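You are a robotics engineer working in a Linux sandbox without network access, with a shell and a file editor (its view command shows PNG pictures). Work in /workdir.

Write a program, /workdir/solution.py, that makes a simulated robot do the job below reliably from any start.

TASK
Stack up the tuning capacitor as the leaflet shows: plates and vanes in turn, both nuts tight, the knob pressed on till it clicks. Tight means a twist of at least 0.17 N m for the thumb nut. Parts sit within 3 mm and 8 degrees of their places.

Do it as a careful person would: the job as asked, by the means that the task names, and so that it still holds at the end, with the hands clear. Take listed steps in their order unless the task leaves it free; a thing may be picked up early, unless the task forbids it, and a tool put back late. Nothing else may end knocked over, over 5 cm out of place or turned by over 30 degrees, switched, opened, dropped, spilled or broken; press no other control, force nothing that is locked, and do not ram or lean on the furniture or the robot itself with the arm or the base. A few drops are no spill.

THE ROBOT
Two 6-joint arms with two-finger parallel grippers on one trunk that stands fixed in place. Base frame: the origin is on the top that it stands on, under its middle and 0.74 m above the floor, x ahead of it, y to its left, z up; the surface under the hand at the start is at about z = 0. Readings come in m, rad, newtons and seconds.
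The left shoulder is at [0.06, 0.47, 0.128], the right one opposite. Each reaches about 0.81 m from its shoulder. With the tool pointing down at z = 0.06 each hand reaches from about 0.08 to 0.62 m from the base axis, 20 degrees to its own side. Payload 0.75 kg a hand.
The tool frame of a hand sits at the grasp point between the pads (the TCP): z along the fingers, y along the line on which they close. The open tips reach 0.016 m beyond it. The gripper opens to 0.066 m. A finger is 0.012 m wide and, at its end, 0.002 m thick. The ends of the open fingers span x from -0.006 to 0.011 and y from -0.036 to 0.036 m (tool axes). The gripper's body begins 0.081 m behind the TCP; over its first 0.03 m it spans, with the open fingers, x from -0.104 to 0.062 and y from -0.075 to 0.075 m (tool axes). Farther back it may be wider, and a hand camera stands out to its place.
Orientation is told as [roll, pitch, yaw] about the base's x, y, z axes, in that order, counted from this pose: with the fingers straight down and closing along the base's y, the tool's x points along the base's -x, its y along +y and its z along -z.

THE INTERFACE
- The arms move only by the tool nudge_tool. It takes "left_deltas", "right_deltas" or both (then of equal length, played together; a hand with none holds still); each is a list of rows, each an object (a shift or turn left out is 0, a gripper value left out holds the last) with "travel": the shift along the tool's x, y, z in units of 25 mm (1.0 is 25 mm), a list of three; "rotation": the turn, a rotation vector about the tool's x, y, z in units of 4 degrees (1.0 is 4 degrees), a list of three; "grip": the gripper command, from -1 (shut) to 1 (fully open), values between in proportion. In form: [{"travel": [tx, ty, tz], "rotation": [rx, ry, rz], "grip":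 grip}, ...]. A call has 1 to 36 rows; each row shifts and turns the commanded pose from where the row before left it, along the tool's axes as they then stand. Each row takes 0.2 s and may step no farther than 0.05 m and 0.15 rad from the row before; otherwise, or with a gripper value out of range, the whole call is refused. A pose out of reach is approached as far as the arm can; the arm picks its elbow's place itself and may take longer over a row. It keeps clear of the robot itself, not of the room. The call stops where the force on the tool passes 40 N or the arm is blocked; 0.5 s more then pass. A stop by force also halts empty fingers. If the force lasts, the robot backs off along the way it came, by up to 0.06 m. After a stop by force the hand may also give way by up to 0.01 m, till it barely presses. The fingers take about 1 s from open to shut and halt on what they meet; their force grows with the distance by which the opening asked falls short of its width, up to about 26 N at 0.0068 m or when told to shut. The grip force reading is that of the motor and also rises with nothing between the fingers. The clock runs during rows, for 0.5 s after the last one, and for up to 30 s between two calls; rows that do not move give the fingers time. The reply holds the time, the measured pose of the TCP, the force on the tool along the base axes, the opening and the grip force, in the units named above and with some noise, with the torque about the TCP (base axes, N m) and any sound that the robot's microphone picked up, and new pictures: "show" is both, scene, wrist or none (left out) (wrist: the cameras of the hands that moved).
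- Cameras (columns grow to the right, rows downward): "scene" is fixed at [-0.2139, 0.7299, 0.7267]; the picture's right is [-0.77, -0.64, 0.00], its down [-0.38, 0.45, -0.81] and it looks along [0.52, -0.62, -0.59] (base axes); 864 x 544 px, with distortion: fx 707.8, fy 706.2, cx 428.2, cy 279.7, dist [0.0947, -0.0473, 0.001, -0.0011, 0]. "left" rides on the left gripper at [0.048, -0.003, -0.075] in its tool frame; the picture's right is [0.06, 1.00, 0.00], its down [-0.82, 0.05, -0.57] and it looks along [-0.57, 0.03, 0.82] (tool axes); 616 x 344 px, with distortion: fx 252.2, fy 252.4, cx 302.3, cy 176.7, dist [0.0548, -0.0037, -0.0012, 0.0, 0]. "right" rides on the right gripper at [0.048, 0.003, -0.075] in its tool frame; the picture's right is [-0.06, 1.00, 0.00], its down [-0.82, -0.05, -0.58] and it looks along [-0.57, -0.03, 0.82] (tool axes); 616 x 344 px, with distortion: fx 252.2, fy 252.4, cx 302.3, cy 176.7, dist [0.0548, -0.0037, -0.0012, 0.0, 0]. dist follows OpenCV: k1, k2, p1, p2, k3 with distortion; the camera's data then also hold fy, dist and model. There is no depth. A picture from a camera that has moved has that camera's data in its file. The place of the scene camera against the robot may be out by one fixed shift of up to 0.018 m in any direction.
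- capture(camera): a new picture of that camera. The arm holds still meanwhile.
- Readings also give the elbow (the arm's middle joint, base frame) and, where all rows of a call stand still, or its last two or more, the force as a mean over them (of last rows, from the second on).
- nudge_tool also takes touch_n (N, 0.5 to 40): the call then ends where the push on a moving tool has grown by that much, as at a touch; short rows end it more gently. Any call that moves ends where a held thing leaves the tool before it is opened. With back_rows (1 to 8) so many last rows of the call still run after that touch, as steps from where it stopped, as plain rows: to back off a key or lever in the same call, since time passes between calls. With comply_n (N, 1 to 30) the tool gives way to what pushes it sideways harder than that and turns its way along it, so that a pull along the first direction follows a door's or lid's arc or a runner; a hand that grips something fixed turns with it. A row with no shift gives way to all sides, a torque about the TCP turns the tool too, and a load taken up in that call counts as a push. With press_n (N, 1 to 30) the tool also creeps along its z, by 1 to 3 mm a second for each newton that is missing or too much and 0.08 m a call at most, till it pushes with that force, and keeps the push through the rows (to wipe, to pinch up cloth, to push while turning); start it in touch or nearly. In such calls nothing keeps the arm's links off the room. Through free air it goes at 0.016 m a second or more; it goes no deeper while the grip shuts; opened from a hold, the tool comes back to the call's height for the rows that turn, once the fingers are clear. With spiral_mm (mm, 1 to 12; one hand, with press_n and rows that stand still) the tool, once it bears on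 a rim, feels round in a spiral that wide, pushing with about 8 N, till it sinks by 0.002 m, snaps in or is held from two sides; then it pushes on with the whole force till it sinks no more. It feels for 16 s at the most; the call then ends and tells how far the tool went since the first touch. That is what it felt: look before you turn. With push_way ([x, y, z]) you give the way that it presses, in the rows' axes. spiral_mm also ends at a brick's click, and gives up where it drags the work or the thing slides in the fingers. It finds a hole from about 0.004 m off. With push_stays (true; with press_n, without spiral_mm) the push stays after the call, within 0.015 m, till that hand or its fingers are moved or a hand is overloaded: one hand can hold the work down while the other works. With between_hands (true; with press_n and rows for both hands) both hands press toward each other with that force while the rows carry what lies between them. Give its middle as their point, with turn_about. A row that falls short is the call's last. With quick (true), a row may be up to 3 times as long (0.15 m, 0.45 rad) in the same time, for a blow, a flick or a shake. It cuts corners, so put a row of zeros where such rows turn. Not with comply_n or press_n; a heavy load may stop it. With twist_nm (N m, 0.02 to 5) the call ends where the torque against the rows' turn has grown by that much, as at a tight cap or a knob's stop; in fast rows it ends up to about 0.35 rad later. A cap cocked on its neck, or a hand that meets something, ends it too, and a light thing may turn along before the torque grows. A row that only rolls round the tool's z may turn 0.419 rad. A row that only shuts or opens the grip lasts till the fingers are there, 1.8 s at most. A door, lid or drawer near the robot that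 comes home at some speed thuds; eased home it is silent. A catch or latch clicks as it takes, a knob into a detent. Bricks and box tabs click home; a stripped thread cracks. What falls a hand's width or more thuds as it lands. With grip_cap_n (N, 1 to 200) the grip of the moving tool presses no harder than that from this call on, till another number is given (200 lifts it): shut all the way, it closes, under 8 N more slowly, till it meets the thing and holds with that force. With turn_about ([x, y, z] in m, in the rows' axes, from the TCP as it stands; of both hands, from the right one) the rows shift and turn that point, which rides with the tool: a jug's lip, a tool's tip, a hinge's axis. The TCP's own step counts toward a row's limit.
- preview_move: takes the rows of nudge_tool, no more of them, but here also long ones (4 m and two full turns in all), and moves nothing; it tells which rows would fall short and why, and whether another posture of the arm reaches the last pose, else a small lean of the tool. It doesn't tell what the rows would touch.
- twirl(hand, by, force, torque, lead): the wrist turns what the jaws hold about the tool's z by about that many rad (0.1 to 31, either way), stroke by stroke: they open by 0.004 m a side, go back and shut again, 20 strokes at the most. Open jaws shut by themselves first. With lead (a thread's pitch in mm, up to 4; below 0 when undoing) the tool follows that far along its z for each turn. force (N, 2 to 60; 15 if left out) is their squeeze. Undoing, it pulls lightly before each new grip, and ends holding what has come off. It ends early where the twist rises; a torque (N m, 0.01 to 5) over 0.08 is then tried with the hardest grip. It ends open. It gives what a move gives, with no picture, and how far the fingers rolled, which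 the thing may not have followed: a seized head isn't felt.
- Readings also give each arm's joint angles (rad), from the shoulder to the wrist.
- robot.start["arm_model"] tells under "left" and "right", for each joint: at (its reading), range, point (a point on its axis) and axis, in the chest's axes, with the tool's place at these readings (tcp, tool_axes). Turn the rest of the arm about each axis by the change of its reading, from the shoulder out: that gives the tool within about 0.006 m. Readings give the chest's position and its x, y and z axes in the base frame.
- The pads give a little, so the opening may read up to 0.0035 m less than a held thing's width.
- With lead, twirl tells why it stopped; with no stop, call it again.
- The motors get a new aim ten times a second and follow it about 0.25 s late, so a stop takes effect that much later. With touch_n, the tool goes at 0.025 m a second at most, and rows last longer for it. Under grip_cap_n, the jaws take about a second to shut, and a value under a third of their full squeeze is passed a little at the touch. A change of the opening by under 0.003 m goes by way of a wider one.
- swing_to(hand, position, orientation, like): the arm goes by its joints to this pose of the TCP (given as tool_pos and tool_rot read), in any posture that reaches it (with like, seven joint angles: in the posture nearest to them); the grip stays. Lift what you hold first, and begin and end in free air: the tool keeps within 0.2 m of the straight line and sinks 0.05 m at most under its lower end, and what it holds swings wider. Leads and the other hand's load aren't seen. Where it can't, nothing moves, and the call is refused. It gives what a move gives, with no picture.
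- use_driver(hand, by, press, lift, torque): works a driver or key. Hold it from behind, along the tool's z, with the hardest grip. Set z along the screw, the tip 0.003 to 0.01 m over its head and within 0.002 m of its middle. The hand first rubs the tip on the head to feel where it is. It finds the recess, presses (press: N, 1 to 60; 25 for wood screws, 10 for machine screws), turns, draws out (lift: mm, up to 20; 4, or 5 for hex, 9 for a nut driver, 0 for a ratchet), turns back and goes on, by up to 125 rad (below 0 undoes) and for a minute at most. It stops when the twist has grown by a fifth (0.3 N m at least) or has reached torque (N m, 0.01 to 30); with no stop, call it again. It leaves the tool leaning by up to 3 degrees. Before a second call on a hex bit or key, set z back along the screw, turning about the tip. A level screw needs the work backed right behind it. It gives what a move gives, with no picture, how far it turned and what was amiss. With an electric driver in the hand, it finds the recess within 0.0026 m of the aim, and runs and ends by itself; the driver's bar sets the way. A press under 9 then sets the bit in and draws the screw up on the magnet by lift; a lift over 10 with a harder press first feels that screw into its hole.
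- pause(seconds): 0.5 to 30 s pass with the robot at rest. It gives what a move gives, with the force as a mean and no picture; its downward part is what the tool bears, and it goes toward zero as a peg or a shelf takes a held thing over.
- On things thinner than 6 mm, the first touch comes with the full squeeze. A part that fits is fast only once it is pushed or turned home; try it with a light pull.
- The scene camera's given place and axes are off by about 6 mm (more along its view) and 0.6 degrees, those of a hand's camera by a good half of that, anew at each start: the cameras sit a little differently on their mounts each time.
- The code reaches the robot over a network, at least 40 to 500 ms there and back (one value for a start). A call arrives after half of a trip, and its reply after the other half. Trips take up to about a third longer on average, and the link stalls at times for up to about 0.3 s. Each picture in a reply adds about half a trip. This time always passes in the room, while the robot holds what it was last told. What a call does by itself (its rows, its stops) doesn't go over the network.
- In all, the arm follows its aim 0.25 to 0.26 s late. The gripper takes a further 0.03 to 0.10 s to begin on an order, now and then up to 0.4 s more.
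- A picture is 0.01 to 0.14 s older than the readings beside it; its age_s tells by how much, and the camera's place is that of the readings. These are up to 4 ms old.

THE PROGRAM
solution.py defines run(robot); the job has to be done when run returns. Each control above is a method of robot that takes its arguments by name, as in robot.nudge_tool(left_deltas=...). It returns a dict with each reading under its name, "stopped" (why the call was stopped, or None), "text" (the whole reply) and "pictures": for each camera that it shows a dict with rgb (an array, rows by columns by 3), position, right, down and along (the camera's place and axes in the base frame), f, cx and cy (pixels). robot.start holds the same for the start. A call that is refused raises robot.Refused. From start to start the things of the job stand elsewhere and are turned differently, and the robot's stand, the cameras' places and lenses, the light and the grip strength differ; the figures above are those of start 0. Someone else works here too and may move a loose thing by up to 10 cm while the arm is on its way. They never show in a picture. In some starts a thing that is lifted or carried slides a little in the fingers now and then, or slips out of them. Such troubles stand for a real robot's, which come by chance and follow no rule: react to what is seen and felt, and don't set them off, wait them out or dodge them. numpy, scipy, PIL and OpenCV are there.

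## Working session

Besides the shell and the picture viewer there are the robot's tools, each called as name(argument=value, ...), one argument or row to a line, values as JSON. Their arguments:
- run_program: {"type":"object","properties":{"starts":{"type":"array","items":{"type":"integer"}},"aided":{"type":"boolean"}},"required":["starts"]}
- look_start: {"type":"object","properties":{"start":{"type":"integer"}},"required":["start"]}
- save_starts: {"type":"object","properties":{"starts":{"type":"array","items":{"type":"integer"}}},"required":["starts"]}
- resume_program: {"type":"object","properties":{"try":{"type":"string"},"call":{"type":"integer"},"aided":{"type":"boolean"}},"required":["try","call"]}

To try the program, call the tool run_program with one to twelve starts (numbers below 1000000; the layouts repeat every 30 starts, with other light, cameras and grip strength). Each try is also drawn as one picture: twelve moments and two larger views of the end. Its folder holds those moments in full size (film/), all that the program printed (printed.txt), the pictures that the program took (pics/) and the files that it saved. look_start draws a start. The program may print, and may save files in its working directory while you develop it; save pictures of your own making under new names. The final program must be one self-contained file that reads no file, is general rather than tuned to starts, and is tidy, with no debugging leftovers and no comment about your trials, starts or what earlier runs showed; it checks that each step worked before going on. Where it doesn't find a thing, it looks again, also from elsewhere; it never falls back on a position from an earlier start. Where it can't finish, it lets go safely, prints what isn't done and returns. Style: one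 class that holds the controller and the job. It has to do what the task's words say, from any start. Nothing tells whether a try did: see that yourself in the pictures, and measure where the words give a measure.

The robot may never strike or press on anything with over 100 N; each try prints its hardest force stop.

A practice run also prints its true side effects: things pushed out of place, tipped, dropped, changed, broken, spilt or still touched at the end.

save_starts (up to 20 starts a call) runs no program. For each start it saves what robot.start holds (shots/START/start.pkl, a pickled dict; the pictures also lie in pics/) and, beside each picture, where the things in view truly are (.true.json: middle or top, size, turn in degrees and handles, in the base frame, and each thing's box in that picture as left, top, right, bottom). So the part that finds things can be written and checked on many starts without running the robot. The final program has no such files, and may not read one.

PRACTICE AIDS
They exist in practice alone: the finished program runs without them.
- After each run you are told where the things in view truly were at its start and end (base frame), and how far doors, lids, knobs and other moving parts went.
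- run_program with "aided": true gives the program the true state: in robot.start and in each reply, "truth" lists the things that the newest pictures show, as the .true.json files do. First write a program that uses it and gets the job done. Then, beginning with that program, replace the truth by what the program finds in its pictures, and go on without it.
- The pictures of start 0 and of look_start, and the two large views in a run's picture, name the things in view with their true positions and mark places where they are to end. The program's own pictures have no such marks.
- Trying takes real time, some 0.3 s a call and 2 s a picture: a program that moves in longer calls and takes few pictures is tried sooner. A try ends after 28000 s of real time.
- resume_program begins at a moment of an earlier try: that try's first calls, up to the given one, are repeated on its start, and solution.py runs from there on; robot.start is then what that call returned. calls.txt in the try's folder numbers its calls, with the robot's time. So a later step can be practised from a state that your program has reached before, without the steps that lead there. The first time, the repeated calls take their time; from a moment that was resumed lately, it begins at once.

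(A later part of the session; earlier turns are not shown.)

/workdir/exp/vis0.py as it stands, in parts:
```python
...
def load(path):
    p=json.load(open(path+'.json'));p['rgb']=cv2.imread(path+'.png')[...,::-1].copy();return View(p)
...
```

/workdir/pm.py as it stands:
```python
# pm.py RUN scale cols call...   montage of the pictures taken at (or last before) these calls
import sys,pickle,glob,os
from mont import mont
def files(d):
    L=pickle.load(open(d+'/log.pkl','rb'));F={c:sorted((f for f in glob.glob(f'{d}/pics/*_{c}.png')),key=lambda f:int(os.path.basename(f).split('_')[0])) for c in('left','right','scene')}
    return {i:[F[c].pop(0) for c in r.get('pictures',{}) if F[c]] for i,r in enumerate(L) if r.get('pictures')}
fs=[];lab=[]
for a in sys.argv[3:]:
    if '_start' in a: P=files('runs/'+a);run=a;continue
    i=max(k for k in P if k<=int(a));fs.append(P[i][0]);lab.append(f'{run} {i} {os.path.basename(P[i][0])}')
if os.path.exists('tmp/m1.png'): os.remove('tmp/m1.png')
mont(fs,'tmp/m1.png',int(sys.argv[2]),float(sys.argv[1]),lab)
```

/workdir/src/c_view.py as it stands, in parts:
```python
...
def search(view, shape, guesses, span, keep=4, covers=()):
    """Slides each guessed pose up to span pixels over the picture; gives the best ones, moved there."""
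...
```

```bash
cd /workdir; grep -n "TOPPLING" src/*.py | head -3; grep -n "def vane_shape" -A16 src/b_shape.py; grep -n "def plate_shape" -A16 src/b_shape.py; awk '$1>=100 && $1<=114' runs/032_start358/trace.txt | cut -c1-150; python - <<'E'
import pickle
L=pickle.load(open('runs/032_start358/log.pkl','rb'))
for i in list(range(105,116))+list(range(216,226)):
    T=L[i].get('truth') or []
    print(i,L[i]['call'],list(L[i].get('pictures') or []),L[i]['right_tool_pos'],L[i]['right_tool_rot'],L[i]['right_grip_width'],[(t['centre'],t['tilt']) for t in T if 'brass' in t['name'] and t['tilt']>30])
E
python pm.py 0.7 3 032_start358 106 109 219 328 329 333
```

```text
src/m_motion.py:6:TOPPLING = 1.15  # a flat part that is let go at this tilt still comes to lie on the right side
src/o_hand.py:242:        if load.kind.flip is not None and norm(lean) > TOPPLING:
src/o_hand.py:243:            ways += [(norm(lean) - TOPPLING, lift) for lift in np.arange(5) * 0.015]
133:def vane_shape():
134-    shape = new_shape()
135-    curves = [arc((0, 0), 40, 50, -np.pi / 2, np.pi / 2), line((0, 40), (0, 11.9), 12), line((0, -11.9), (0, -40), 12)]
136-    add_slab(shape, curves, 8.6, 10, lambda u, v: np.minimum(u, 40 - np.hypot(u, v)))
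137-    add_rod(shape, (0, 0), 11.9, 0, 12, 32, 3)
138-    add_rim(shape, rectangle(-4.39, 4.39, -4.39, 4.39, 4, 4), 12)
139-    add_rim(shape, rectangle(-4.39, 4.39, -4.39, 4.39, 4, 4), 0, -1)
140-    return shape
141-
142-
143-def end_plate_shape():
144-    """The ceramic end plate; its origin lies midway under its two post holes."""
145-    shape = new_shape()
146-    body = (-60, 60, -40, 14)
147-    add_slab(shape, rectangle(*body, 40, 18), 0, 8, within(*body))
148-    for centre in ((-POST_X, 0), (POST_X, 0), (0, SHAFT_Y - POST_Y)):
149-        add_rim(shape, [arc(centre, 3.65, 12)], 8)
115:def plate_shape():
116-    """The notched plate; its origin lies midway between the feet of its two bosses."""
117-    shape = new_shape()
118-    front, back, radius, notch = -22.62, 21.72, 15.83, (0, -23.17)
119-    a = np.arcsin((front - notch[1]) / radius)
120-    x = radius * np.cos(a)
121-    curves = [line((-58, front), (-x, front), 16), arc(notch, radius, 20, np.pi - a, a),
122-              line((x, front), (58, front), 16), *rectangle(-58, 58, front, back, 40, 16)[1:]]
123-    sheet = within(-58, 58, front, back)
124-    add_slab(shape, curves, 3.2, 4.3, lambda u, v: np.minimum(sheet(u, v), np.hypot(u, v - notch[1]) - radius))
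125-    for side in (-1, 1):
126-        add_rod(shape, (side * POST_X, 0), 8, 4.3, 12, 24, 3)
127-        add_rim(shape, [arc((side * POST_X, 0), 3.34, 14)], 12)
128-        add_rod(shape, (side * POST_X, 0), 8, 0, 3.2, 0, 0)
129-        add_rim(shape, [arc((side * POST_X, 0), 8, 24), arc((side * POST_X, 0), 3.34, 14)], 0, -1)
130-    return shape
131-
100 382s below (0.81 451 [0.0 -0.3 -0.1 -0.9 0.4 -1.5])
100 382s below (0.77 517 [0.4 0.1 -0.3 -0.8 -0.6 1.3])
100 382s below (0.74 509 [-0.8 -0.3 -0.7 -3.0 -2.0 -3.8])
100 382s below (0.82 510 [-0.6 -0.5 -0.8 -1.1 -2.5 -1.0])
100 382s below (0.76 483 [0.5 -0.3 -0.0 -2.3 -0.3 2.1])
100 382s below (0.88 453 [-0.0097 -0.3680 -0.0580 0.4500 0.8928 -0.5988])
100 382s astray vane 0.56 0.56 [0.3848 -0.1402 0.0144] 161.32 ((0.84 133) (0.77 167) (0.91 81) (0.96 84) (0.71 169) (0.81 166))
100 382s TRUE (([0.1920 -0.1050 0.0060] 0) ([0.3860 -0.1340 0.0140] 161))
100 382s ===== 1 vane 1
100 382s grasp right 6 0.85 1.50 25.97
100 382s grasp right 4 0.28 0.80 0.58
100 382s grasp right 6 0.17 0.59 1.57
100 382s grasp right 29 9.49 14.19 28.72
100 382s grasp right 29 9.49 14.19 28.72
101 402s locate vane (0.94 156 [0.3839 -0.1405 0.0139] 162.04)
101 402s grasp right 29 9.52 13.89 29.58
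103 405s locate vane (0.94 100 [0.3838 -0.1405 0.0140] 161.37)
106 411s settle 3 [1.4 0.3 -0.3]
107 413s at grasp [-0.0544 0.0100 0.0881] [0.6 -2.6 0.3 5.6 -2.0 -2.1] (-2.90 -3.10 3.30)
108 415s shut 0.0233 0.0238
109 417s load (0.90 71 [0.3 0.2 1.2 127.9 32.5 56.1])
109 417s put down vane [0.1003 -0.1601 0.0743]
113 428s ===== 1 vane 2
113 428s grasp right 6 0.85 1.44 25.97
113 428s grasp right 4 0.28 0.78 0.58
113 428s grasp right 6 0.17 0.58 1.57
113 428s grasp right 6 0.13 0.54 0.0000
113 428s grasp right 6 0.17 0.58 1.57
114 434s flipped 0.90 0.81
114 434s locate vane (0.90 159 [0.5227 -0.3456 0.0061] 1.25)
114 434s grasp right 6 0.16 0.38 1.25
105 nudge_tool [] [0.3662, -0.136, 0.042] [-0.325, 0.421, 2.695] 0.036 [([0.386, -0.134, 0.014], 161)]
106 nudge_tool [] [0.3677, -0.1384, 0.042] [-0.321, 0.421, 2.694] 0.036 [([0.386, -0.134, 0.014], 161)]
107 nudge_tool [] [0.3783, -0.1348, 0.0237] [-0.323, 0.421, 2.7] 0.036 [([0.387, -0.133, 0.014], 161)]
108 nudge_tool [] [0.3792, -0.1347, 0.024] [-0.328, 0.421, 2.695] 0.0233 [([0.388, -0.131, 0.014], 161)]
109 nudge_tool ['right'] [0.3405, -0.1433, 0.088] [-0.319, 0.424, 2.697] 0.0234 [([0.349, -0.14, 0.077], 161)]
110 nudge_tool [] [0.0961, -0.153, 0.1202] [0.384, -1.183, 2.559] 0.0234 [([0.091, -0.148, 0.126], 65)]
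111 nudge_tool [] [0.0959, -0.1534, 0.0656] [0.389, -1.184, 2.555] 0.0234 [([0.091, -0.148, 0.072], 65)]
112 nudge_tool [] [0.0959, -0.1535, 0.0653] [0.375, -1.185, 2.571] 0.0372 [([0.092, -0.189, 0.006], 180)]
113 nudge_tool [] [0.1323, -0.1585, 0.1007] [0.384, -1.19, 2.557] 0.0372 [([0.092, -0.189, 0.006], 180)]
114 nudge_tool ['right'] [0.5286, -0.336, 0.0919] [-0.061, 0.019, 2.239] 0.0661 [([0.092, -0.189, 0.006], 180)]Traceback (most recent call last):
  File "<stdin>", line 5, in <module>
KeyError: 'right_tool_pos'
```

View /workdir/tmp/m1.png

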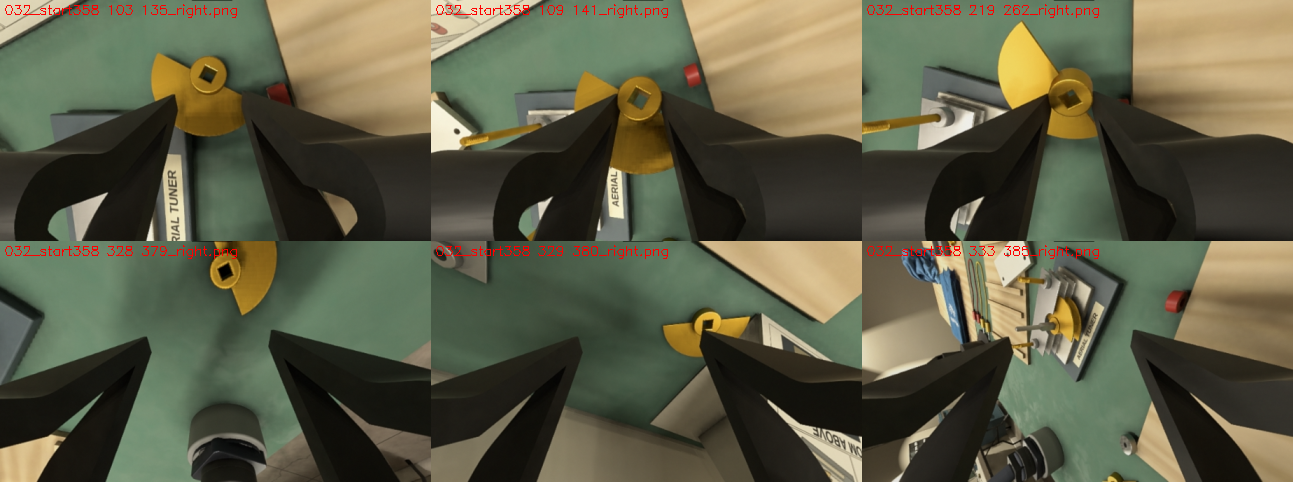

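```bash
cd /workdir; for r in 335 351; do echo == $r; grep -a "put down\|LOST\|INJECT\|TRUE\|astray\|shut\|STOPPED\|=====" runs/032_start$r/trace.txt | awk -v r=$r '(r==335 && $1>65 && $1<335) || (r==351 && $1>195)' | cut -c1-150; done
```

```text
== 335
69 233s shut 0.0443 0.0443
71 238s INJECT plate [-9.2 -4.4 -0.0]
74 243s LOST plate [0.3340 0.0335 0.0000]
77 247s LOST plate [0.3291 0.0026 0.0000]
85 293s astray plate 0.33 0.33 [0.3230 -0.0024 0.0433] 89.53 ((0.24 200) (0.61 230) (0.38 186) (0.50 220) (0.43 171) (0.36 198))
85 293s TRUE (([0.3240 -0.0020 0.0460] 90))
145 558s ===== 0 plate 1
153 578s shut 0.0443 0.0443
206 662s LOST plate [0.3291 0.0026 0.0000]
214 708s astray plate 0.55 0.85 [0.3375 0.0097 0.0696] 5.46 ((0.50 250) (0.70 231) (0.70 234) (0.64 234) (0.80 265) (0.80 212))
214 708s TRUE (([0.3430 0.0080 0.0690] 6) ([0.3250 0.0030 0.0440] 104))
214 708s ===== 0 plate 2
222 743s shut 0.0438 0.0443
223 746s put down plate [0.1518 -0.0011 0.0191]
227 753s ===== 0 plate 3
235 772s shut 0.0438 0.0443
246 798s STOPPED stopped in row 8 (left hand): the force on the tool passed its limit at 50 N (the readings are from after the stop); the commanded po
249 803s STOPPED stopped in row 11 (left hand): the force on the tool passed its limit at 48 N (the readings are from after the stop); the commanded p
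252 808s STOPPED stopped in row 10 (left hand): the force on the tool passed its limit at 47 N (the readings are from after the stop); the commanded p
255 813s STOPPED stopped in row 11 (left hand): the held thing left the tool; the commanded pose is now the measured one
255 813s LOST plate [0.3430 0.0401 0.0000]
259 820s LOST plate [0.3244 0.0107 0.0000]
267 866s astray plate 0.47 0.77 [0.3213 0.0086 0.0446] 105.66 ((0.48 205) (0.72 276) (0.53 243) (0.72 245) (0.48 236) (0.58 231))
267 866s TRUE (([0.3250 0.0090 0.0440] 105) ([0.3540 -0.0180 0.0450] 65))
267 866s ===== 0 plate 4
275 902s shut 0.0009 0.0011
277 907s put down plate [0.4931 -0.4658 0.0317]
281 918s LOST plate [0.3271 0.0096 0.0465]
281 918s ===== 0 plate 5
290 969s astray plate 0.41 0.71 [0.3489 -0.0184 0.0450] 63.86 ((0.46 216) (0.52 238) (0.52 260) (0.48 186) (0.52 284) (0.59 179))
290 969s TRUE (([0.3550 -0.0180 0.0450] 65))
298 1004s shut 0.0000 0.0160
298 1004s LOST plate [0.3438 -0.0187 0.0426]
300 1008s LOST plate [0.3438 -0.0187 0.0426]
300 1008s ===== 0 plate 6
309 1060s astray plate 0.47 0.77 [0.3879 -0.0618 0.0184] 14.18 ((0.69 261) (0.54 244) (0.66 114) (0.61 202) (0.63 124) (0.77 85))
309 1060s TRUE (([0.3920 -0.0620 0.0190] 15))
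318 1096s shut 0.0439 0.0443
330 1126s ===== 1 vane 0
330 1126s ===== 1 vane 1
== 351
196 699s shut 0.0437 0.0443
198 706s INJECT plate [-5.4 -1.8 0.0]
201 710s LOST plate [0.3291 0.0311 0.0000]
224 824s LOST plate [0.3146 0.0032 0.0000]
233 881s astray plate 0.44 0.74 [0.3126 0.0085 0.0615] 108.60 ((0.61 197) (0.61 238) (0.52 243) (0.58 240) (0.51 235) (0.53 213))
233 881s TRUE (([0.3070 0.0030 0.0610] 109) ([0.3080 -0.0360 0.0290] 171))
233 881s ===== 4 plate 1
240 921s shut 0.0028 0.0011
242 926s put down plate [0.5274 -0.4676 0.0331]
246 938s LOST plate [0.3188 0.0090 0.0644]
246 938s ===== 4 plate 2
255 992s astray plate 0.45 0.75 [0.3142 -0.0310 0.0308] 172.21 ((0.67 161) (0.65 98) (0.54 135) (0.71 74) (0.57 162) (0.74 171))
255 992s TRUE (([0.3080 -0.0360 0.0290] 171))
264 1037s shut 0.0442 0.0443
265 1039s STOPPED stopped in row 8 (right hand): the held thing left the tool; the commanded pose is now the measured one
265 1039s LOST plate [0.2593 -0.0893 0.0000]
268 1044s ===== 4 plate 3
277 1101s astray plate 0.42 0.72 [0.3090 -0.0357 0.0328] 167.47 ((0.64 158) (0.68 82) (0.50 143) (0.57 88) (0.52 172) (0.68 183))
277 1101s TRUE (([0.3030 -0.0410 0.0310] 166))
284 1141s shut 0.0442 0.0443
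285 1143s put down plate [0.1577 0.0745 0.0202]
286 1146s STOPPED stopped in row 6 (left hand): the arm was blocked; the commanded pose is now the measured one
288 1149s STOPPED stopped in row 4 (left hand): the held thing left the tool; the commanded pose is now the measured one
288 1149s LOST plate [0.2831 -0.0644 0.0000]
295 1168s LOST plate [0.3146 0.0032 0.0000]
304 1224s astray plate 0.41 0.71 [0.3161 -0.0329 0.0346] 179.02 ((0.68 129) (0.57 75) (0.52 135) (0.74 54) (0.61 131) (0.75 127))
304 1224s TRUE (([0.3100 -0.0380 0.0330] 180))
304 1224s ===== 4 plate 4
313 1266s shut 0.0433 0.0443
314 1269s put down plate [0.1356 0.0189 0.0954]
315 1271s STOPPED stopped in row 6 (right hand): the held thing left the tool; the commanded pose is now the measured one
315 1271s LOST plate [0.2189 -0.1199 0.0000]
318 1277s ===== 4 plate 5
326 1297s shut 0.0440 0.0443
```

```bash
cd /workdir; cat tmp/v.py; cat tmp/t34.py; grep -n "def open_table" -A16 src/*.py
```

```text
exec(open('dev.py').read())
def crop(f,c,r=45,sc=3):
    im=cv2.imread(f+'.png');im=cv2.copyMakeBorder(im,r,r,r,r,0);x,y=map(int,c);return cv2.resize(im[y:y+2*r,x:x+2*r],None,fx=sc,fy=sc,interpolation=cv2.INTER_CUBIC)
def pic(L,i): return list(L[i]['files'].values())[0]
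def jobof(L):
    j=CapacitorJob.__new__(CapacitorJob);j.say=lambda *a:None;j.stack=[];j.parts=[];j.spares=[];j.lost=[];j.log=[];j.base=None
    j.arms=[Record(hand=h,shoulder=np.array([.06,.47*s,.128]),side=s,errors=np.zeros(21),load=None,seat=inv(read_pose(L[0],h))@load(L[0]['files'][h]).T) for h,s in(('left',1),('right',-1))]
    return j
def viewat(j,L,i,errors=None):
    r=L[i];h=list(r['files'])[0];a=j.arms[h=='right'];a.errors=(errors or r['state']['errors'])[h];k=i
    while h+'_tool_pos' not in L[k]: k-=1
    a.q=inverse(a.shoulder,read_pose(L[k],h));a.width=L[k][h+'_grip_width'];j.base=r['state']['base']
    return j.wrist_view(a,{'pictures':{h:loadpic(r['files'][h])}})
def nearest(v,r,name):
    T=[t for t in r['truth'] if t['name']==name]
    return min(T,key=lambda t:norm(t['centre']-v.T[:3,3])) if T else None
def joint(V,Ts,make,par,free,sig,reaches=(3,2,2,1.5,1.5,1.5)):
    par=dict(par);Ts=list(Ts);T0=list(Ts)
    for reach in reaches:
        S=make(par);Sk=[make({**par,k:par[k]+.01}) for k in free];H=np.eye(len(free))*1.;g=np.zeros(len(free));R=[]
        for i,v in enumerate(V):
            Ts[i]=T=fit_shape(v,S,Ts[i],sig,(reach,),prior=T0[i]).T;eye=inv(T)[:3,3]
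            P,tg,seen=outline(S,eye);pl=apply(T,P);uv=project(v,pl);seen&=shows(v,uv);al=project(v,pl+tg@T[:3,:3].T*1e-4)-uv;al/=np.linalg.norm(al,axis=1)[:,None]+1e-9
            P,uv,n=P[seen],uv[seen],np.c_[al[seen,1],-al[seen,0]];off,st=find_edges(v,uv,n,np.ceil(reach),.6*reach)
            J=((np.array([project(v,apply(T@twist(d),P)) for d in np.eye(6)*1e-5])-uv)*n).sum(2).T/1e-5
            K=((np.array([project(v,apply(T,outline(s,eye)[0][seen])) for s in Sk])-uv)*n).sum(2).T/.01
            w=np.minimum(st/15,1)/(1+(off/(.35*reach))**2)**2/.25;A=np.linalg.inv(J.T@(w[:,None]*J)+np.diag(1/np.square(sig)));B=K.T@(w[:,None]*J)
            pr=J.T@(w*off)-twist_of(inv(T0[i])@T)/np.square(sig)
            H+=K.T@(w[:,None]*K)-B@A@B.T;g+=K.T@(w*off)-B@A@pr;R.append(off[st>0])
        x=np.linalg.solve(H,g)*1.3
        for k,d in zip(free,x): par[k]+=d
    sd=np.sqrt(np.diag(np.linalg.inv(H)))
    print(' '.join(f'{k}={par[k]:.2f}({s:.2f})' for k,s in zip(free,sd)),'mad',np.median(np.abs(np.concatenate(R))).round(3))
    return par,Ts
A=__import__('sys').argv[1:];__import__('sys').argv[1:]=[];exec(open('tmp/t33.py').read())
L=runlog('runs/030_start215');j=jobof(L);setup(L,j,140);j.base=flat(.28,0,1.);S=assembly_steps();j.stack=S[:4]
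kind={'v':VANE,'p':PLATE}[A[0]];rng=np.random.default_rng(1)
for k in range(int(A[1])):
    while True:
        c=rng.uniform((.12,-.45),(.46,.45))
        if norm(c-(.28,0))>.13: break
    R=rot_z(rng.uniform(0,6.3))@kind.flip@(rot_y(-.04) if kind is VANE else np.eye(3));T=pose(R,np.r_[c,0]-R@kind.middle);T[2,3]-=apply(T,kind.points)[:,2].min()
    p=new_part(kind,T,.5);t=time.process_time();pl=j.plan_grasp(p,S[4+(kind is VANE)])
    if pl is None: print(c,'none');continue
    arm=pl.arm;q=arm.q;arm.q=readings_for(arm,pl.T);arm.load=ld=Record(kind=kind,T=inv(pl.T)@T,width=pl.width);G=j.plan_put_down(arm,[],arm);arm.load=None;arm.q=q
    print(c.round(2),pl.arm.hand,'grip',[g is pl.grip for g in kind.grips].index(True),'cost %.1f %.1f'%(pl.cost,pl.total),'lean',round(np.arccos(-pl.T[2,2])/DEG),'xup %.1f'%pl.T[2,0],'tipz',round(apply(pl.T,fingertips(pl.width))[:,2].min()*1e3,1),'down',G is not None and (round(tilt_of(G@ld.T)/DEG),round(lowest_point(Record(kind=kind,T=G@ld.T))*1e3),round(np.arccos(-G[2,2])/DEG)),'cpu %.0f'%(time.process_time()-t))
src/q_base.py:4:    def open_table(self, above):
src/q_base.py-5-        """The cells of a view from above that show the table, with none of the tall things before it."""
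src/q_base.py-6-        coarse, eye = above.grid[1::3, 1::3], above.view.T[:3, 3]
src/q_base.py-7-        cells, gaps = coarse.reshape(-1, 3), []
src/q_base.py-8-        for height in (0.0, 0.03, 0.06, 0.1, 0.15, 0.2):
src/q_base.py-9-            points = cells + (eye - cells) * min(1.0, height / eye[2])
src/q_base.py-10-            gaps += [self.beyond_room(points, False) - 0.04 * height]
src/q_base.py-11-            gaps += [beyond_column(points, arm.shoulder, 0.1, 0.03) for arm in self.arms]
src/q_base.py-12-        free = (np.min(gaps, 0) > 0) & (cells[:, 0] > 0.02) & (cells[:, 1] < self.table_edge)
src/q_base.py-13-        free = cv2.resize(free.reshape(coarse.shape[:2]).astype(np.uint8), above.clear.shape[::-1])
src/q_base.py-14-        return free * above.clear > 0
src/q_base.py-15-
src/q_base.py-16-    def find_base(self, views):
src/q_base.py-17-        """Searches these views for the base and marks its place; tells whether it was found."""
src/q_base.py-18-        places = []
src/q_base.py-19-        for view in views:
src/q_base.py-20-            above = from_above(view, 0.02)
```

```bash
cd /workdir; awk '$1>=107 && $1<=117' runs/032_start351/trace.txt | cut -c1-200 | grep -v " grasp "; cat src/p_mount.py; python pm.py 0.7 3 032_start351 109 112 115 116 117 189
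```

```text
107 372s shut 0.0440 0.0443
108 375s load (0.70 240 [0.0 0.0 4.3 30.5 -8.9 -6.6])
109 378s INJECT plate [-9.7 -2.9 -0.0]
112 382s LOST plate [0.3231 0.0300 0.0000]
115 387s below (0.78 388 [0.3 0.5 0.1 1.6 0.5 -0.6])
115 387s SEAT plate 0.54 248 [-0.5 -0.2 -3.2 5.0 1.0 1.9] -0.25 (0.54 0.53 0.34 0.26 0.23 0.22 0.23 0.21 0.19 0.19 0.20 0.18 0.19 0.20 0.22 0.19 0.19 0.18 0.16 0.15 0.23)
117 399s below (0.83 257 [0.5 0.4 -0.7 -2.6 0.6 3.8])
117 399s SEAT plate 0.42 235 [-0.2 -0.8 0.5 2.0 8.2 3.7] -0.29 (0.42 0.42 0.41 0.23 0.22 0.21 0.24 0.25 0.22 0.17 0.14 0.16 0.15 0.15 0.15 0.19 0.18 0.15 0.12 0.0200 0.0400)
117 399s below (0.68 395 [0.6 -0.7 -0.8 2.3 1.1 5.7])
117 399s SEAT plate 0.20 256 [0.0 0.3 0.4 -7.7 1.5 2.8] -0.31 (0.20 0.19 0.19 0.18 0.18 0.0700 0.0600 0.0600 0.0600 0.13 0.13 0.18 0.20 0.16 0.12 0.13 0.11 0.0700 0.0700 0.10 0.12)
117 399s ===== 3 vane 0

    # ------------------------------------------------------------ putting parts on

    def thread(self, arm, step):
        """Gets the carried part started on its pins and gives its seat as this arm sees it; else puts it down."""
        load, kind = arm.load, step.kind
        rise, angle, base = step.mouth - step.seat[2, 3], None, None

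        def tool_at(height):
            return seat @ shift(z=rise + height) @ inv(load.T)

        for attempt in range(7):
            mounting = self.mounting(arm, step, load.T, load.width)
            if mounting is None:
                break
            if attempt == 0:
                angle = mounting.angle
                seat = self.base @ step.seat @ pose(rot_z(angle))
                high = readings_for(arm, tool_at(0.03))
                self.travel(arm, readings_for(arm, tool_at(0.012)) - (0, 0.035, 0, 0, 0, 0) if high is None else high, still=0)
            self.retreat(arm, tool_at(0.011), still=2, show='wrist')
            view = self.check_load(arm, 0.002)
            if view is None:
                return None
            below = self.base_below(view)
            if below is None and base is None:
                below = self.base_beside(arm, tool_at(0.04))
                self.retreat(arm, tool_at(0.011))
            base = base if below is None else below
            if base is None and not self.base_fresh:
                self.put_down(arm, [apply(self.base, corner) for corner in itertools.product((-0.08, 0.08), (-0.08, 0.08), [0])])
                self.find_base_again()
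                return None
            seat = (self.base if base is None else base) @ step.seat @ pose(rot_z(angle))
            aside = shift(*(0.0009 * (attempt > 1) * rot_z(2.4 * attempt)[:, 0]))
            q = readings_for(arm, aside @ tool_at(0))
            if q is None:
                break
            dip = np.array([0, 1 / norm(tool_at(0)[:2, 3] - arm.shoulder[:2]), 0, 0, 0, 0])
            self.settle(arm, q - 0.006 * dip, apply(load.T, kind.holes), kind.aim_within / 2)
            before = load.T
            self.say('over', self.offsets(arm, seat @ shift(z=rise)))  #dbg
            self.send(arm, [arm.aim + kind.plunge * dip], stride=0.003, still=2, show='wrist')
            if self.check_load(arm, 0.002) is None:
                return None
            holes = apply(inv(seat @ shift(z=rise)) @ true_tool(arm, arm.q) @ load.T, kind.holes)
            tipped = norm(np.cross(before[:3, 2], load.T[:3, 2]))
            self.say('plunged', self.offsets(arm, seat @ shift(z=rise)), tipped, self.reply[arm.hand + '_force'])  #dbg
            if holes[:, 2].max() < -kind.started and tipped < 0.06 + 0.06 * kind.round:
                return seat
            self.send(arm, [arm.aim - (kind.plunge + 0.018) * dip], stride=0.005, still=0)
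        self.put_down(arm, taker=self.nearest_arm(step, arm))
        return None

    def nearest_arm(self, step, preferred):
        """The preferred arm if the seat of this step is well within its reach, else the nearer one."""
        def distance(arm):
            return np.linalg.norm(apply(self.base @ step.seat, step.kind.holes * 0.75)[:, :2] - arm.shoulder[:2], axis=1).min()

        return preferred if distance(preferred) < 0.55 else min(self.arms, key=distance)

    def offsets(self, arm, T):  #dbg
        return (apply(inv(T) @ true_tool(arm, arm.q) @ arm.load.T, arm.load.kind.holes) - arm.load.kind.holes).ravel() * 1e3  #dbg

    def lower(self, arm, step, seat):
        """Lets a started part down to its seat, in stages; where it catches, it is eased up and turned a little."""
        def height():
            return apply(inv(seat) @ true_tool(arm, arm.q) @ arm.load.T, step.kind.holes)[:, 2].mean()

        def go(a, b, yaw, **options):
            start, end = (seat @ flat(0, 0, yaw, z) @ inv(arm.load.T) for z in (a, b))
            if readings_for(arm, end) is None:
                start, end = (shift(z=z - a) @ true_tool(arm, arm.q) for z in (a, b))
            return self.slide(arm, start, end, step=0.006, **options)

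        goals = [-0.002]
        if step.kind is VANE and step.seat[2, 3] < SQUARE_TOP - 0.015 and height() > SQUARE_TOP - step.seat[2, 3] - 0.005:
            goals.insert(0, SQUARE_TOP - 0.011 - step.seat[2, 3])
        for goal in goals:
            for yaw in np.array([0, 0, 0.06, -0.06, 0.12, -0.12]) * (step.kind is VANE):
                go(height(), goal, yaw)
                self.say('lowered', goal, self.offsets(arm, seat), self.reply[arm.hand + '_force'])  #dbg
                if height() < max(goal, 0) + 0.0065 or step.kind is KNOB:
                    break
                go(height(), height() + 0.006, yaw, still=2)
                self.inspect_load(self.look(arm), 0.002)
        if step.kind is KNOB and not self.clicked():
            self.send(arm, [], still=8, press_n=11)

    def widest_opening(self, T, width):
        pins = apply(self.base, PINS)
        return width + max((0.016, 0.012, 0.009), key=lambda more: min(hand_gap(T, width + more, pins), 0.002) + more / 10)

    def release(self, arm):
        """Opens as wide as the pins allow and draws the hand up."""
        load, arm.load = arm.load, None
        if not arm.aim_known:
            self.swing(arm, arm.q)
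        self.set_grip(arm, self.widest_opening(true_tool(arm, arm.q), load.width))
        self.rise(arm, SHAFT_TOP + 0.028, still=0)

    def on_pins(self, view, step):
        """The fit of a step's part on its pins, relative to its seat; None if nothing like it is there."""
        base, kind = self.base_below(view), step.kind
        seat = inv(view.T) @ (self.base if base is None else base) @ step.seat
        heights = np.arange(0, step.mouth + 0.004 - step.seat[2, 3], 0.003)
        fits = [fit_shape(view, kind.shape, seat @ shift(z=z), (0.0006, 0.0006, 0.003, 0.04, 0.04, 0.05), (3, 2, 1.5)) for z in heights]
        if kind is VANE:
            fits += [fit_shape(view, kind.shape, seat @ flat(0, 0, yaw, z), (0.0006, 0.0006, 0.003, 0.04, 0.04, 0.1))
                     for yaw in (-0.3, -0.15, 0.15, 0.3) for z in heights[np.abs(heights + step.seat[2, 3] - SQUARE_TOP) < 0.006]]
        fit = max(fits, key=lambda fit: fit.score)
        self.say('SEAT', kind.name, fit.score, fit.count, twist_of(inv(seat) @ fit.T) * 1e3, colour_merit(view, kind, view.T @ fit.T), [round(f.score, 2) for f in fits])  #dbg
        if fit.score < (0.45 if kind.round else 0.53) or fit.count < 20 or colour_merit(view, kind, view.T @ fit.T) < 0.4 - 1.6 * fit.score:
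            return None
        T = inv(seat) @ fit.T
        home = (apply(T, kind.holes)[:, 2].max() < (0.0045 if kind.round else 0.0028) and tilt_of(T) < 0.11
                and (kind.round or abs(yaw_of(T)) < 0.11))
        return Record(T=T, score=fit.score, home=home)

    def check_seat(self, arm, step):
        """How a step's part sits on its pins: as the hand over it sees it, and from other sides if that is unclear."""
        seen = [self.on_pins(self.look(arm, grip=OPEN), step)]
        if seen[0] is None or seen[0].score < 0.6 or not seen[0].home:
            seen += [self.on_pins(view, step) for view in self.look_around(apply(self.base, step.seat[:3, 3]), 0.19, 2)]
        return max((fit for fit in seen if fit is not None), key=lambda fit: fit.score, default=None)

    def reseat(self, arm, step, held, seen):
        """Takes hold again of a part that hangs on its pins, in the grip that it came in, and lowers it anew."""
        goal = self.base @ step.seat @ seen.T @ inv(held.T)
        above = shift(z=SHAFT_TOP + 0.028 + TIP - goal[2, 3]) @ goal
        if readings_for(arm, goal) is None or readings_for(arm, above) is None:
            return
        self.make_way(arm)
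        self.travel(arm, readings_for(arm, above), grip=self.widest_opening(goal, held.width))
        self.slide(arm, above, goal, step=0.007)
        self.set_grip(arm, 0)
        arm.load = held
        if abs(arm.width - held.width) < 0.004 and self.inspect_load(self.look(arm), 0.004):
            self.lower(arm, step, self.base @ step.seat @ pose(rot_z(yaw_of(seen.T) * step.kind.round)))
        self.release(arm)

    # ------------------------------------------------------------ the nuts and the knob

    def astride(self, arm, step, height, heading=None, seat=None):
        """Readings with the hand upright over a step's seat and its tips at height; heading counts from the base's x."""
        seat = self.base @ step.seat if seat is None else seat
        poses = [seat @ pose(rot_z(a) @ DOWN, (0, 0, height + TIP)) @ shift(x=-0.002 * (heading is not None))
                 for a in (np.arange(6) if heading is None else (heading, heading + np.pi))]
        readings = [q for q in (readings_for(arm, T) for T in poses) if q is not None]
        return min(readings, key=lambda q: abs(q[5]) - 20 * min(self.clearance(arm, q, ASTRIDE, None, False), 0.02), default=None)

    def twist(self, arm, to, torque, step, **options):
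        """Shuts the fingers on a nut and rolls them to this angle; tells whether the twist grew by torque on the way."""
        self.roll(arm, to, 0, step, twist_nm=torque, **options, **self.dbg_show)
        return 'torque' in (self.reply['stopped'] or '')

    def regrip(self, arm, q):
        """Lets go of a nut, centres the open hand on it and only then rolls to the readings q."""
        self.set_grip(arm, ASTRIDE)
        self.swing(arm, arm.q)
        self.move(arm, [np.r_[q[:5], arm.q[5]] - (0, 0.008, 0, 0, 0, 0), q - (0, 0.008, 0, 0, 0, 0), q], stride=0.03)

    def stands_fast(self, arm, q):
        """Whether a nut withstands a slow twist of nearly as much as the fingers can pass on by friction."""
        self.regrip(arm, q)
        self.set_grip(arm, 0)
        fast = self.twist(arm, arm.aim[5] + 0.7, SLIP_LEVER * arm.strength, 0.08)
        self.say('fast', fast, arm.q[5] - q[5], arm.strength, self.reply[arm.hand + '_wrist_torque'], self.nut_truth(self.step))  #dbg
        return fast and arm.width > 0.02

    def run_down(self, arm, q, turns):
        """Spins a nut down its post in long strokes, for these turns and on till it stands fast; tells whether it does."""
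        low, high = (max(a for a in np.arange(0, 2.76, 0.25)
                         if all(self.clearance(arm, np.r_[q[:5], side * b], ASTRIDE, None, False) > 0.005 for b in np.arange(0.25, a + 0.1, 0.25)))
                     for side in (-1, 1))
        done = 0.0
        for stroke in range(int(4 + 7 * (turns + 3) / max(low + high, 1))):
            off = norm((true_tool(arm, arm.q) - true_tool(arm, q))[:3, 3])
            if off > 0.0025 or not arm.aim_known:
                self.set_grip(arm, ASTRIDE)
                if not arm.aim_known:
                    self.swing(arm, arm.q)
                self.move(arm, [np.r_[q[:5], arm.q[5]]], stride=0.004)
            self.roll(arm, -low, ASTRIDE)
            stiff = self.twist(arm, high, 0.25 if done + (low + high) / (2 * np.pi) < turns else SLIP_LEVER * arm.strength, 0.4)
            done += (arm.q[5] + low) / (2 * np.pi)
            self.say('stroke', done, off * 1e3, arm.width, self.reply[arm.hand + '_wrist_torque'], self.reply[arm.hand + '_grasp_force'], self.nut_truth(self.step))  #dbg
            if arm.width < 0.02:
                return False
            if done > turns + 1.4 * (not stiff):
                if self.stands_fast(arm, np.r_[q[:5], np.clip(arm.q[5], -low, max(-low, high - 0.7))]):
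                    return True
                if done > turns + 3:
                    break
        return False

    def twist_tight(self, arm, q):
        """Twists a seated nut on in short strokes, with the fingertips pressing the stack together."""
        for stroke in range(3):
            self.regrip(arm, q)
            self.set_grip(arm, 0.03)
            self.send(arm, [], still=8, press_n=6)
            stiff = self.twist(arm, arm.aim[5] + 1.0, 0.27, 0.12, press_n=6)
            self.say('twist', not stiff, arm.q[5] - q[5], arm.width, self.reply[arm.hand + '_wrist_torque'], self.nut_truth(self.step))  #dbg
            if stiff and stroke > 0:
                break

    def tighten(self, arm, step, seat, turns=5.6):
        """Screws down the nut that the hand is at, and lets go of it; tells whether it is tight."""
        arm.load, tight = None, False
        self.step = step  #dbg
        over, across = self.astride(arm, step, 0.005, seat=seat), self.astride(arm, step, 0.004, 0.7, seat)
        if over is not None and across is not None:
            self.run_down(arm, over, turns)
            if arm.width > 0.02:
                self.twist_tight(arm, across)
                tight = self.stands_fast(arm, across)
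        self.set_grip(arm, ASTRIDE)
        self.rise(arm, SHAFT_TOP + 0.028, still=0)
        return tight

    def retighten(self, arm, step, turns):
        """Goes back to a nut that is on its post and screws it further down; tells whether it is tight."""
        above, over = (self.astride(arm, step, height) for height in (0.045, 0.005))
        if above is None or over is None:
            return False
        self.make_way(arm)
        base = self.base_below(self.look(arm, above, grip=ASTRIDE))
        return self.tighten(arm, step, (self.base if base is None else base) @ step.seat, turns)

    def clicked(self):
        return max(self.sounds.rfind('snap'), self.sounds.rfind('click')) > self.sounds.rfind('pop')

    def press_knob(self, arm, step):
        """Pushes the knob on with the shut fingers, harder each time, till it clicks."""
        above, onto = (self.astride(arm, step, height, 0.0) for height in (0.05, 0.03))
        if above is None or onto is None:
            return
        self.make_way(arm)
        self.travel(arm, above, grip=0.008)
        self.move(arm, [onto], stride=0.006)
        for force in (10, 18, 28):
            self.send(arm, [], still=10, press_n=force)
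            if self.clicked():
                break
        self.rise(arm, SHAFT_TOP + 0.03, still=0)
```

View /workdir/tmp/m1.png

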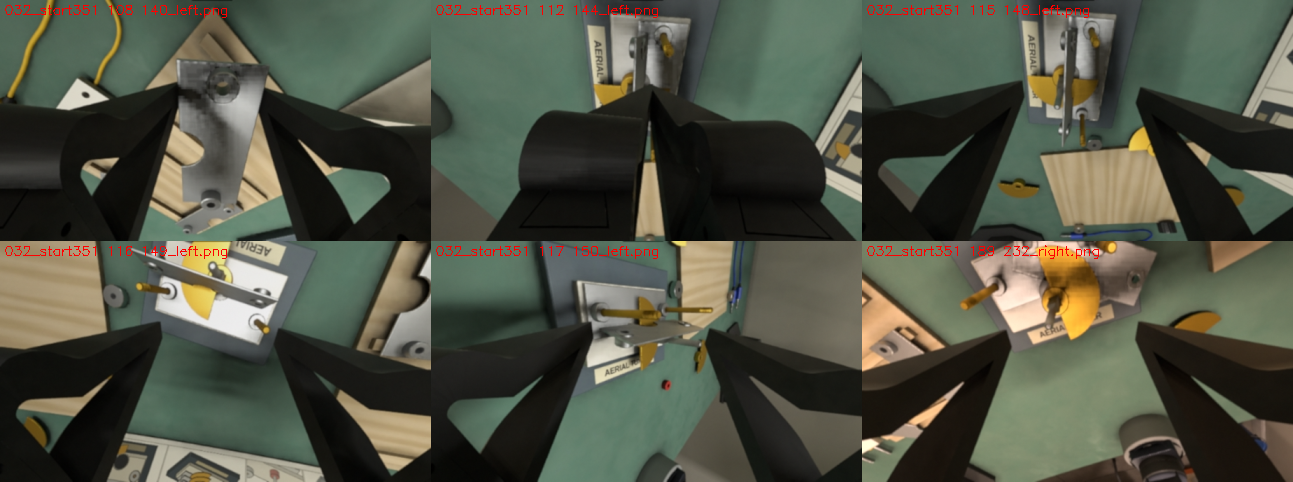

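```bash
cd /workdir; python - <<'E'
import glob,re,collections,numpy as np
D=collections.defaultdict(list)
for f in sorted(glob.glob('runs/02[2-9]*/trace.txt')+glob.glob('runs/03*/trace.txt')):
    lost=False;first=True
    for l in open(f,errors='ignore'):
        if '=====' in l: lost=False;first=True
        if ' LOST ' in l: lost=True
        m=re.search(r'SEAT ([a-z ]+) ([\d.]+) (\d+) \[(.*?)\] (\S+)',l)
        if m:
            v=list(map(float,m[4].split()));D[m[1],lost].append((float(m[2]),v[2],f.split('/')[1],l.split()[0],first));first=False
for k,v in sorted(D.items()):
    if not k[1]:
        s=np.array([x[:2] for x in v if x[4]]);print(k,len(s),'score',np.percentile(s[:,0],[0,2,10,50]).round(2),'z',np.percentile(s[:,1],[0,2,50,98,100]).round(1))
        print('   ',[x for x in v if x[0]<.6 and k[0] in('plate','vane','end plate')][:12])
    else: print(k,sorted([x[:4] for x in v if x[0]>.42],reverse=True))
E
```

```text
('collar', False) 38 score [0.6  0.64 0.74 0.79] z [-0.8 -0.6  2.3  4.1  4.3]
    []
('end plate', False) 38 score [0.75 0.75 0.76 0.81] z [-1.6 -1.6  0.2  0.8  0.9]
    []
('end plate', True) []
('knob', False) 34 score [0.3  0.31 0.54 0.66] z [-0.9 -0.6  0.2  2.1  2.6]
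    []
('plate', False) 212 score [0.19 0.62 0.72 0.79] z [-1.8 -1.6 -0.   1.6 41.7]
    [(0.19, -1.6, '029_start130', '223', True), (0.33, -0.6, '029_start130', '228', False), (0.17, 36.2, '029_start130', '228', False), (0.14, 36.4, '029_start130', '237', False), (0.3, 10.6, '029_start130', '241', False), (0.2, 36.6, '029_start130', '241', False), (0.52, 0.5, '029_start149', '70', True), (0.33, 16.1, '030_start229', '155', False), (0.59, 43.8, '030_start229', '325', False), (0.23, 17.8, '032_start335', '206', False)]
('plate', True) [(0.83, 0.2, '030_start227', '254'), (0.78, -0.3, '030_start200', '83'), (0.72, 1.5, '023_start0', '142'), (0.54, -3.2, '032_start351', '115'), (0.53, 42.2, '032_start351', '292'), (0.51, -2.6, '032_start343', '112'), (0.45, 1.1, '032_start343', '128'), (0.45, -2.6, '030_start204', '187'), (0.44, -2.5, '030_start206', '248'), (0.44, -2.7, '032_start339', '146'), (0.43, -1.1, '032_start343', '115'), (0.43, -2.6, '030_start213', '175'), (0.43, -2.7, '030_start206', '235'), (0.43, -2.9, '030_start213', '152')]
('thumb nut', False) 72 score [0.1  0.44 0.62 0.76] z [-2.  -1.9 -0.2  3.7  9. ]
    []
('vane', False) 196 score [0.62 0.72 0.74 0.79] z [-1.4 -1.2 -0.   1.5  1.7]
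    []
('vane', True) [(0.8, 1.0, '030_start204', '171'), (0.73, 39.6, '030_start229', '366'), (0.7, 41.5, '030_start229', '378'), (0.7, 41.0, '030_start229', '372'), (0.57, 43.4, '030_start229', '340'), (0.55, -1.7, '030_start200', '98'), (0.45, -1.3, '032_start358', '186')]
```

```bash
cd /workdir; cat dev.py; head -30 tmp/t33.py; head -24 tmp/t30.py; sed -n 1,75p src/m_motion.py
```

```text
import os; os.environ['OMP_NUM_THREADS']='1'; os.environ['OPENBLAS_NUM_THREADS']='1'
import glob,json,pickle,sys,time
sys.path.insert(0,'/workdir')
from mont import mont
for _f in sorted(glob.glob('/workdir/src/*.py')):
    if os.path.basename(_f)<'m': exec(compile(open(_f).read(),_f,'exec'))
_j=''.join(open(f).read() for f in sorted(glob.glob('/workdir/src/*.py')) if os.path.basename(f)>='m')
if _j: open('/workdir/tmp/JOB.py','w').write(_j);exec(compile(_j,'/workdir/tmp/JOB.py','exec'))
np.set_printoptions(linewidth=200,suppress=True,precision=4)
def loadpic(path):
    p=json.load(open(path+'.json'));p['rgb']=cv2.imread(path+'.png')[...,::-1].copy();return p
def load(path): return view_of(loadpic(path))
def runlog(d):
    """log entries with 'files' = {camera: path}"""
    L=pickle.load(open(d+'/log.pkl','rb'));F={c:sorted(f[:-4] for f in glob.glob(f'{d}/pics/*_{c}.png')) for c in('left','right','scene')}
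    for c in F: F[c].sort(key=lambda f:int(os.path.basename(f).split('_')[0]))
    for r in L: r['files']={c:F[c].pop(0) for c in r.get('pictures',{}) if F[c]}
    return L
def draw(v,items,sc=3,crop=True,pad=8):
    im=cv2.resize(v.rgb[...,::-1],None,fx=sc,fy=sc,interpolation=cv2.INTER_CUBIC);A=[]
    for k,(S,T,*cov) in enumerate(items):
        _,uv,_=seen_edges(v,S,T,*cov);A.append(uv)
        for u in (uv+.5)*sc-.5: cv2.circle(im,tuple((u*8).round().astype(int)),7,[(255,0,255),(255,255,0),(0,0,255),(255,0,0)][k%4],-1,cv2.LINE_AA,3)
    uv=np.vstack(A) if A else []
    if crop and len(uv):
        a=np.maximum((uv.min(0)-pad)*sc,0).astype(int);b=((uv.max(0)+pad)*sc).astype(int);im=im[a[1]:b[1],a[0]:b[0]]
    return im
def truth(s):
    T={}
    for f in sorted(glob.glob(f'/workdir/shots/{s%30}/pics/*.true.json')):
        for t in json.load(open(f))['things']: T[(t['name'],tuple(t['centre']))]=t
    return list(T.values())
__name__='x';exec(open('tmp/t31.py').read())
def setup(L,j,i):
    j.leaflet=flat(.6,0,0);j.back_wall,j.side_wall=.68,-.6;j.mat=(GRID[...,0]<.5)&(np.abs(GRID[...,1])<.55)
    for a in j.arms: a.errors=L[i]['state']['errors'][a.hand];a.q=np.array([-0.2*a.side,-.3,1.7,0,1.74,0]);a.width=.066
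if len(sys.argv)>1:
  for name in sys.argv[1:]:
    run,a,b,kind,n=cases[name];L=runlog('runs/'+run);j=jobof(L);setup(L,j,b)
    T,j.base,n,_=pickle.load(open(f'tmp/stray_{name}.pkl','rb'));S=assembly_steps();j.stack=S[:n]
    p=new_part(kind,T,.5);p.astray=inv(j.base)@T
    print(name,kind.name,'in base',(apply(p.astray,kind.middle)*1e3).round(),'tilt',round(tilt_of(T)/DEG),'yaw',round(yaw_of(p.astray)/DEG))
    others=np.vstack([apply(j.base,PINS),apply(j.base,BASE.points)]+[apply(j.base@d.seat,d.kind.points) for d in j.stack])
    for k in range(3):
        t=time.process_time();pl=j.plan_grasp(p,S[n])
        if pl is None: print('  none');break
        arm=pl.arm;arm.load=Record(kind=kind,T=inv(pl.T)@T,width=pl.width);G=j.plan_put_down(arm,[],arm);ld=arm.load;arm.load=None
        print('  ',pl.arm.hand,'grip',[g is pl.grip for g in kind.grips].index(True),'pinch' if pl.grip.pinch else 'boss' if pl.grip.on_part else 'std','cost %.1f %.1f'%(pl.cost,pl.total),'lean',round(np.arccos(-pl.T[2,2])/DEG),'tip',(apply(inv(T)@pl.T,(.003,0,TIP))*1e3).round(),'gap',[round(hand_gap(pl.T,w,others)*1e3,1) for w in (pl.opening,pl.width)],'down tilt',G is not None and (round(tilt_of(G@ld.T)/DEG),round(lowest_point(Record(kind=kind,T=G@ld.T))*1e3)),'cpu %.0f'%(time.process_time()-t))
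        p.tried.append(pl)
exec(open('tmp/v.py').read())
cases=[('030_start200',209,223),('030_start201',256,262),('030_start213',215,222),('030_start215',136,143),('030_start206',240,253),('030_start229',58,68),('028_start43',177,200),('028_start59',197,220)]
rows=[]
for run,a,b in cases:
    L=runlog('runs/'+run);j=jobof(L);ims=[]
    for i in range(a,b+1):
        if not L[i]['files']: continue
        v=viewat(j,L,i);c=apply(j.base,(0,0,.04));d=norm(v.T[:3,3]-c);uv=project(v,apply(inv(v.T),c[None]))
        if d<.3 and shows(v,uv)[0]:
            r=int(252*.11/d);im=cv2.resize(crop(pic(L,i),uv[0],r,1),(300,300),interpolation=cv2.INTER_CUBIC);cv2.putText(im,f'{run[-3:]} {i} {d:.2f}',(2,14),0,.5,(0,255,255));ims.append(im)
    ims=ims[-2:]
    rows+=ims+[np.zeros((300,300,3),np.uint8)]*(2-len(ims))
cv2.imwrite('tmp/m1.png',np.vstack([np.hstack(rows[k:k+4]) for k in range(0,len(rows),4)]))


# ---------------------------------------------------------------- the controller and the job

OPEN, ASTRIDE = 0.066, 0.042
TOPPLING = 1.15  # a flat part that is let go at this tilt still comes to lie on the right side
SLIP_LEVER = 0.0048  # the twist that surely gets through to a nut, per newton of grip


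class CapacitorJob:
    def __init__(self, robot):
        self.robot = robot
        self.arms = [self.new_arm('left', (-1, 1, 1, -1, 1, -1)), self.new_arm('right', (1, 1, 1, 1, 1, 1))]
        self.reply, self.sounds = None, ''
        self.note(robot.start)
        self.sightings, self.marks = [], []
        self.base, self.base_fresh, self.base_placed = None, False, None
        self.leaflet = None
        self.back_wall, self.side_wall, self.table_edge = 0.68, -0.6, 0.6
        self.mat = np.zeros(GRID.shape[:2], bool)
        self.parts, self.spares, self.lost, self.stack = [], [], [], []
        self.searches, self.fallen = itertools.cycle(SEARCHES), False
        self.log = []  #dbg

    def new_arm(self, hand, signs):
        start = self.robot.start
        shoulder = np.add(start['chest position'], start['arm_model'][hand]['point'][1])
        seat = inv(read_pose(start, hand)) @ view_of(start['pictures'][hand]).T
        q = inverse(shoulder, read_pose(start, hand))
        return Record(hand=hand, shoulder=shoulder, signs=np.array(signs), side=np.sign(shoulder[1]), seat=seat,
                      seat_score=0.0, errors=np.zeros(21), q=q, aim=q, aim_known=False, width=0.0, strength=15.0, load=None)

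    # ------------------------------------------------------------ moving

    def note(self, reply):
        self.reply = reply
        self.sounds += str(reply.get('heard') or '')
        for arm in self.arms:
            angles = np.delete(reply[arm.hand + '_joint angles'], 2) * arm.signs
            finer = inverse(arm.shoulder, read_pose(reply, arm.hand))
            arm.q = finer if finer is not None and np.abs(finer - angles).max() < 0.02 else angles
            arm.width = reply[arm.hand + '_grip_width']
            arm.strength = max(arm.strength, reply[arm.hand + '_grasp_force'])
        if reply['stopped']: self.say('STOPPED', reply['stopped'])  #dbg
        return reply

    def swing(self, arm, q):
        """Swings to the joint angles q, which also makes the commanded pose known again."""
        aim = q - DROOP * weight_torques(q)
        T = forward(arm.shoulder, aim)
        try:
            self.note(self.robot.swing_to(hand=arm.hand, position=T[:3, 3].tolist(),
                                          orientation=Rotation.from_matrix(T[:3, :3] @ DOWN).as_euler('xyz').tolist(),
                                          like=np.insert(aim * arm.signs, 2, 0).tolist()))
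        except self.robot.Refused:
            self.say('SWING REFUSED')  #dbg
            return
        arm.aim_known = not self.reply['stopped']
        arm.aim = aim if arm.aim_known else arm.q

    def play(self, arm, rows, aim, grip, **options):
        """Runs rows that bring the motors' aim to these joint angles; tells whether the arm went unhindered."""
        if grip is not None:
            rows[0] = {**rows[0], 'grip': float(np.clip(2 * grip / OPEN - 1, -1, 1))}
        for first in range(0, len(rows), 36):
            chosen = options if first + 36 >= len(rows) else {k: v for k, v in options.items() if k != 'show'}
            self.note(self.robot.nudge_tool(**{arm.hand + '_deltas': rows[first:first + 36]}, **chosen))
            if self.reply['stopped'] or 'out of reach' in self.reply['text']:
                if not self.reply['stopped']: self.say('SHORT', [line for line in self.reply['text'].split('\n') if 'out of reach' in line])  #dbg
                arm.aim, arm.aim_known = arm.q, False
                if arm.load is not None and 'left the tool' in (self.reply['stopped'] or ''):
                    self.give_up_load(arm)
                return False
        arm.aim, arm.aim_known = (arm.q, False) if 'press_n' in options else (aim, arm.aim_known)
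        return True
```

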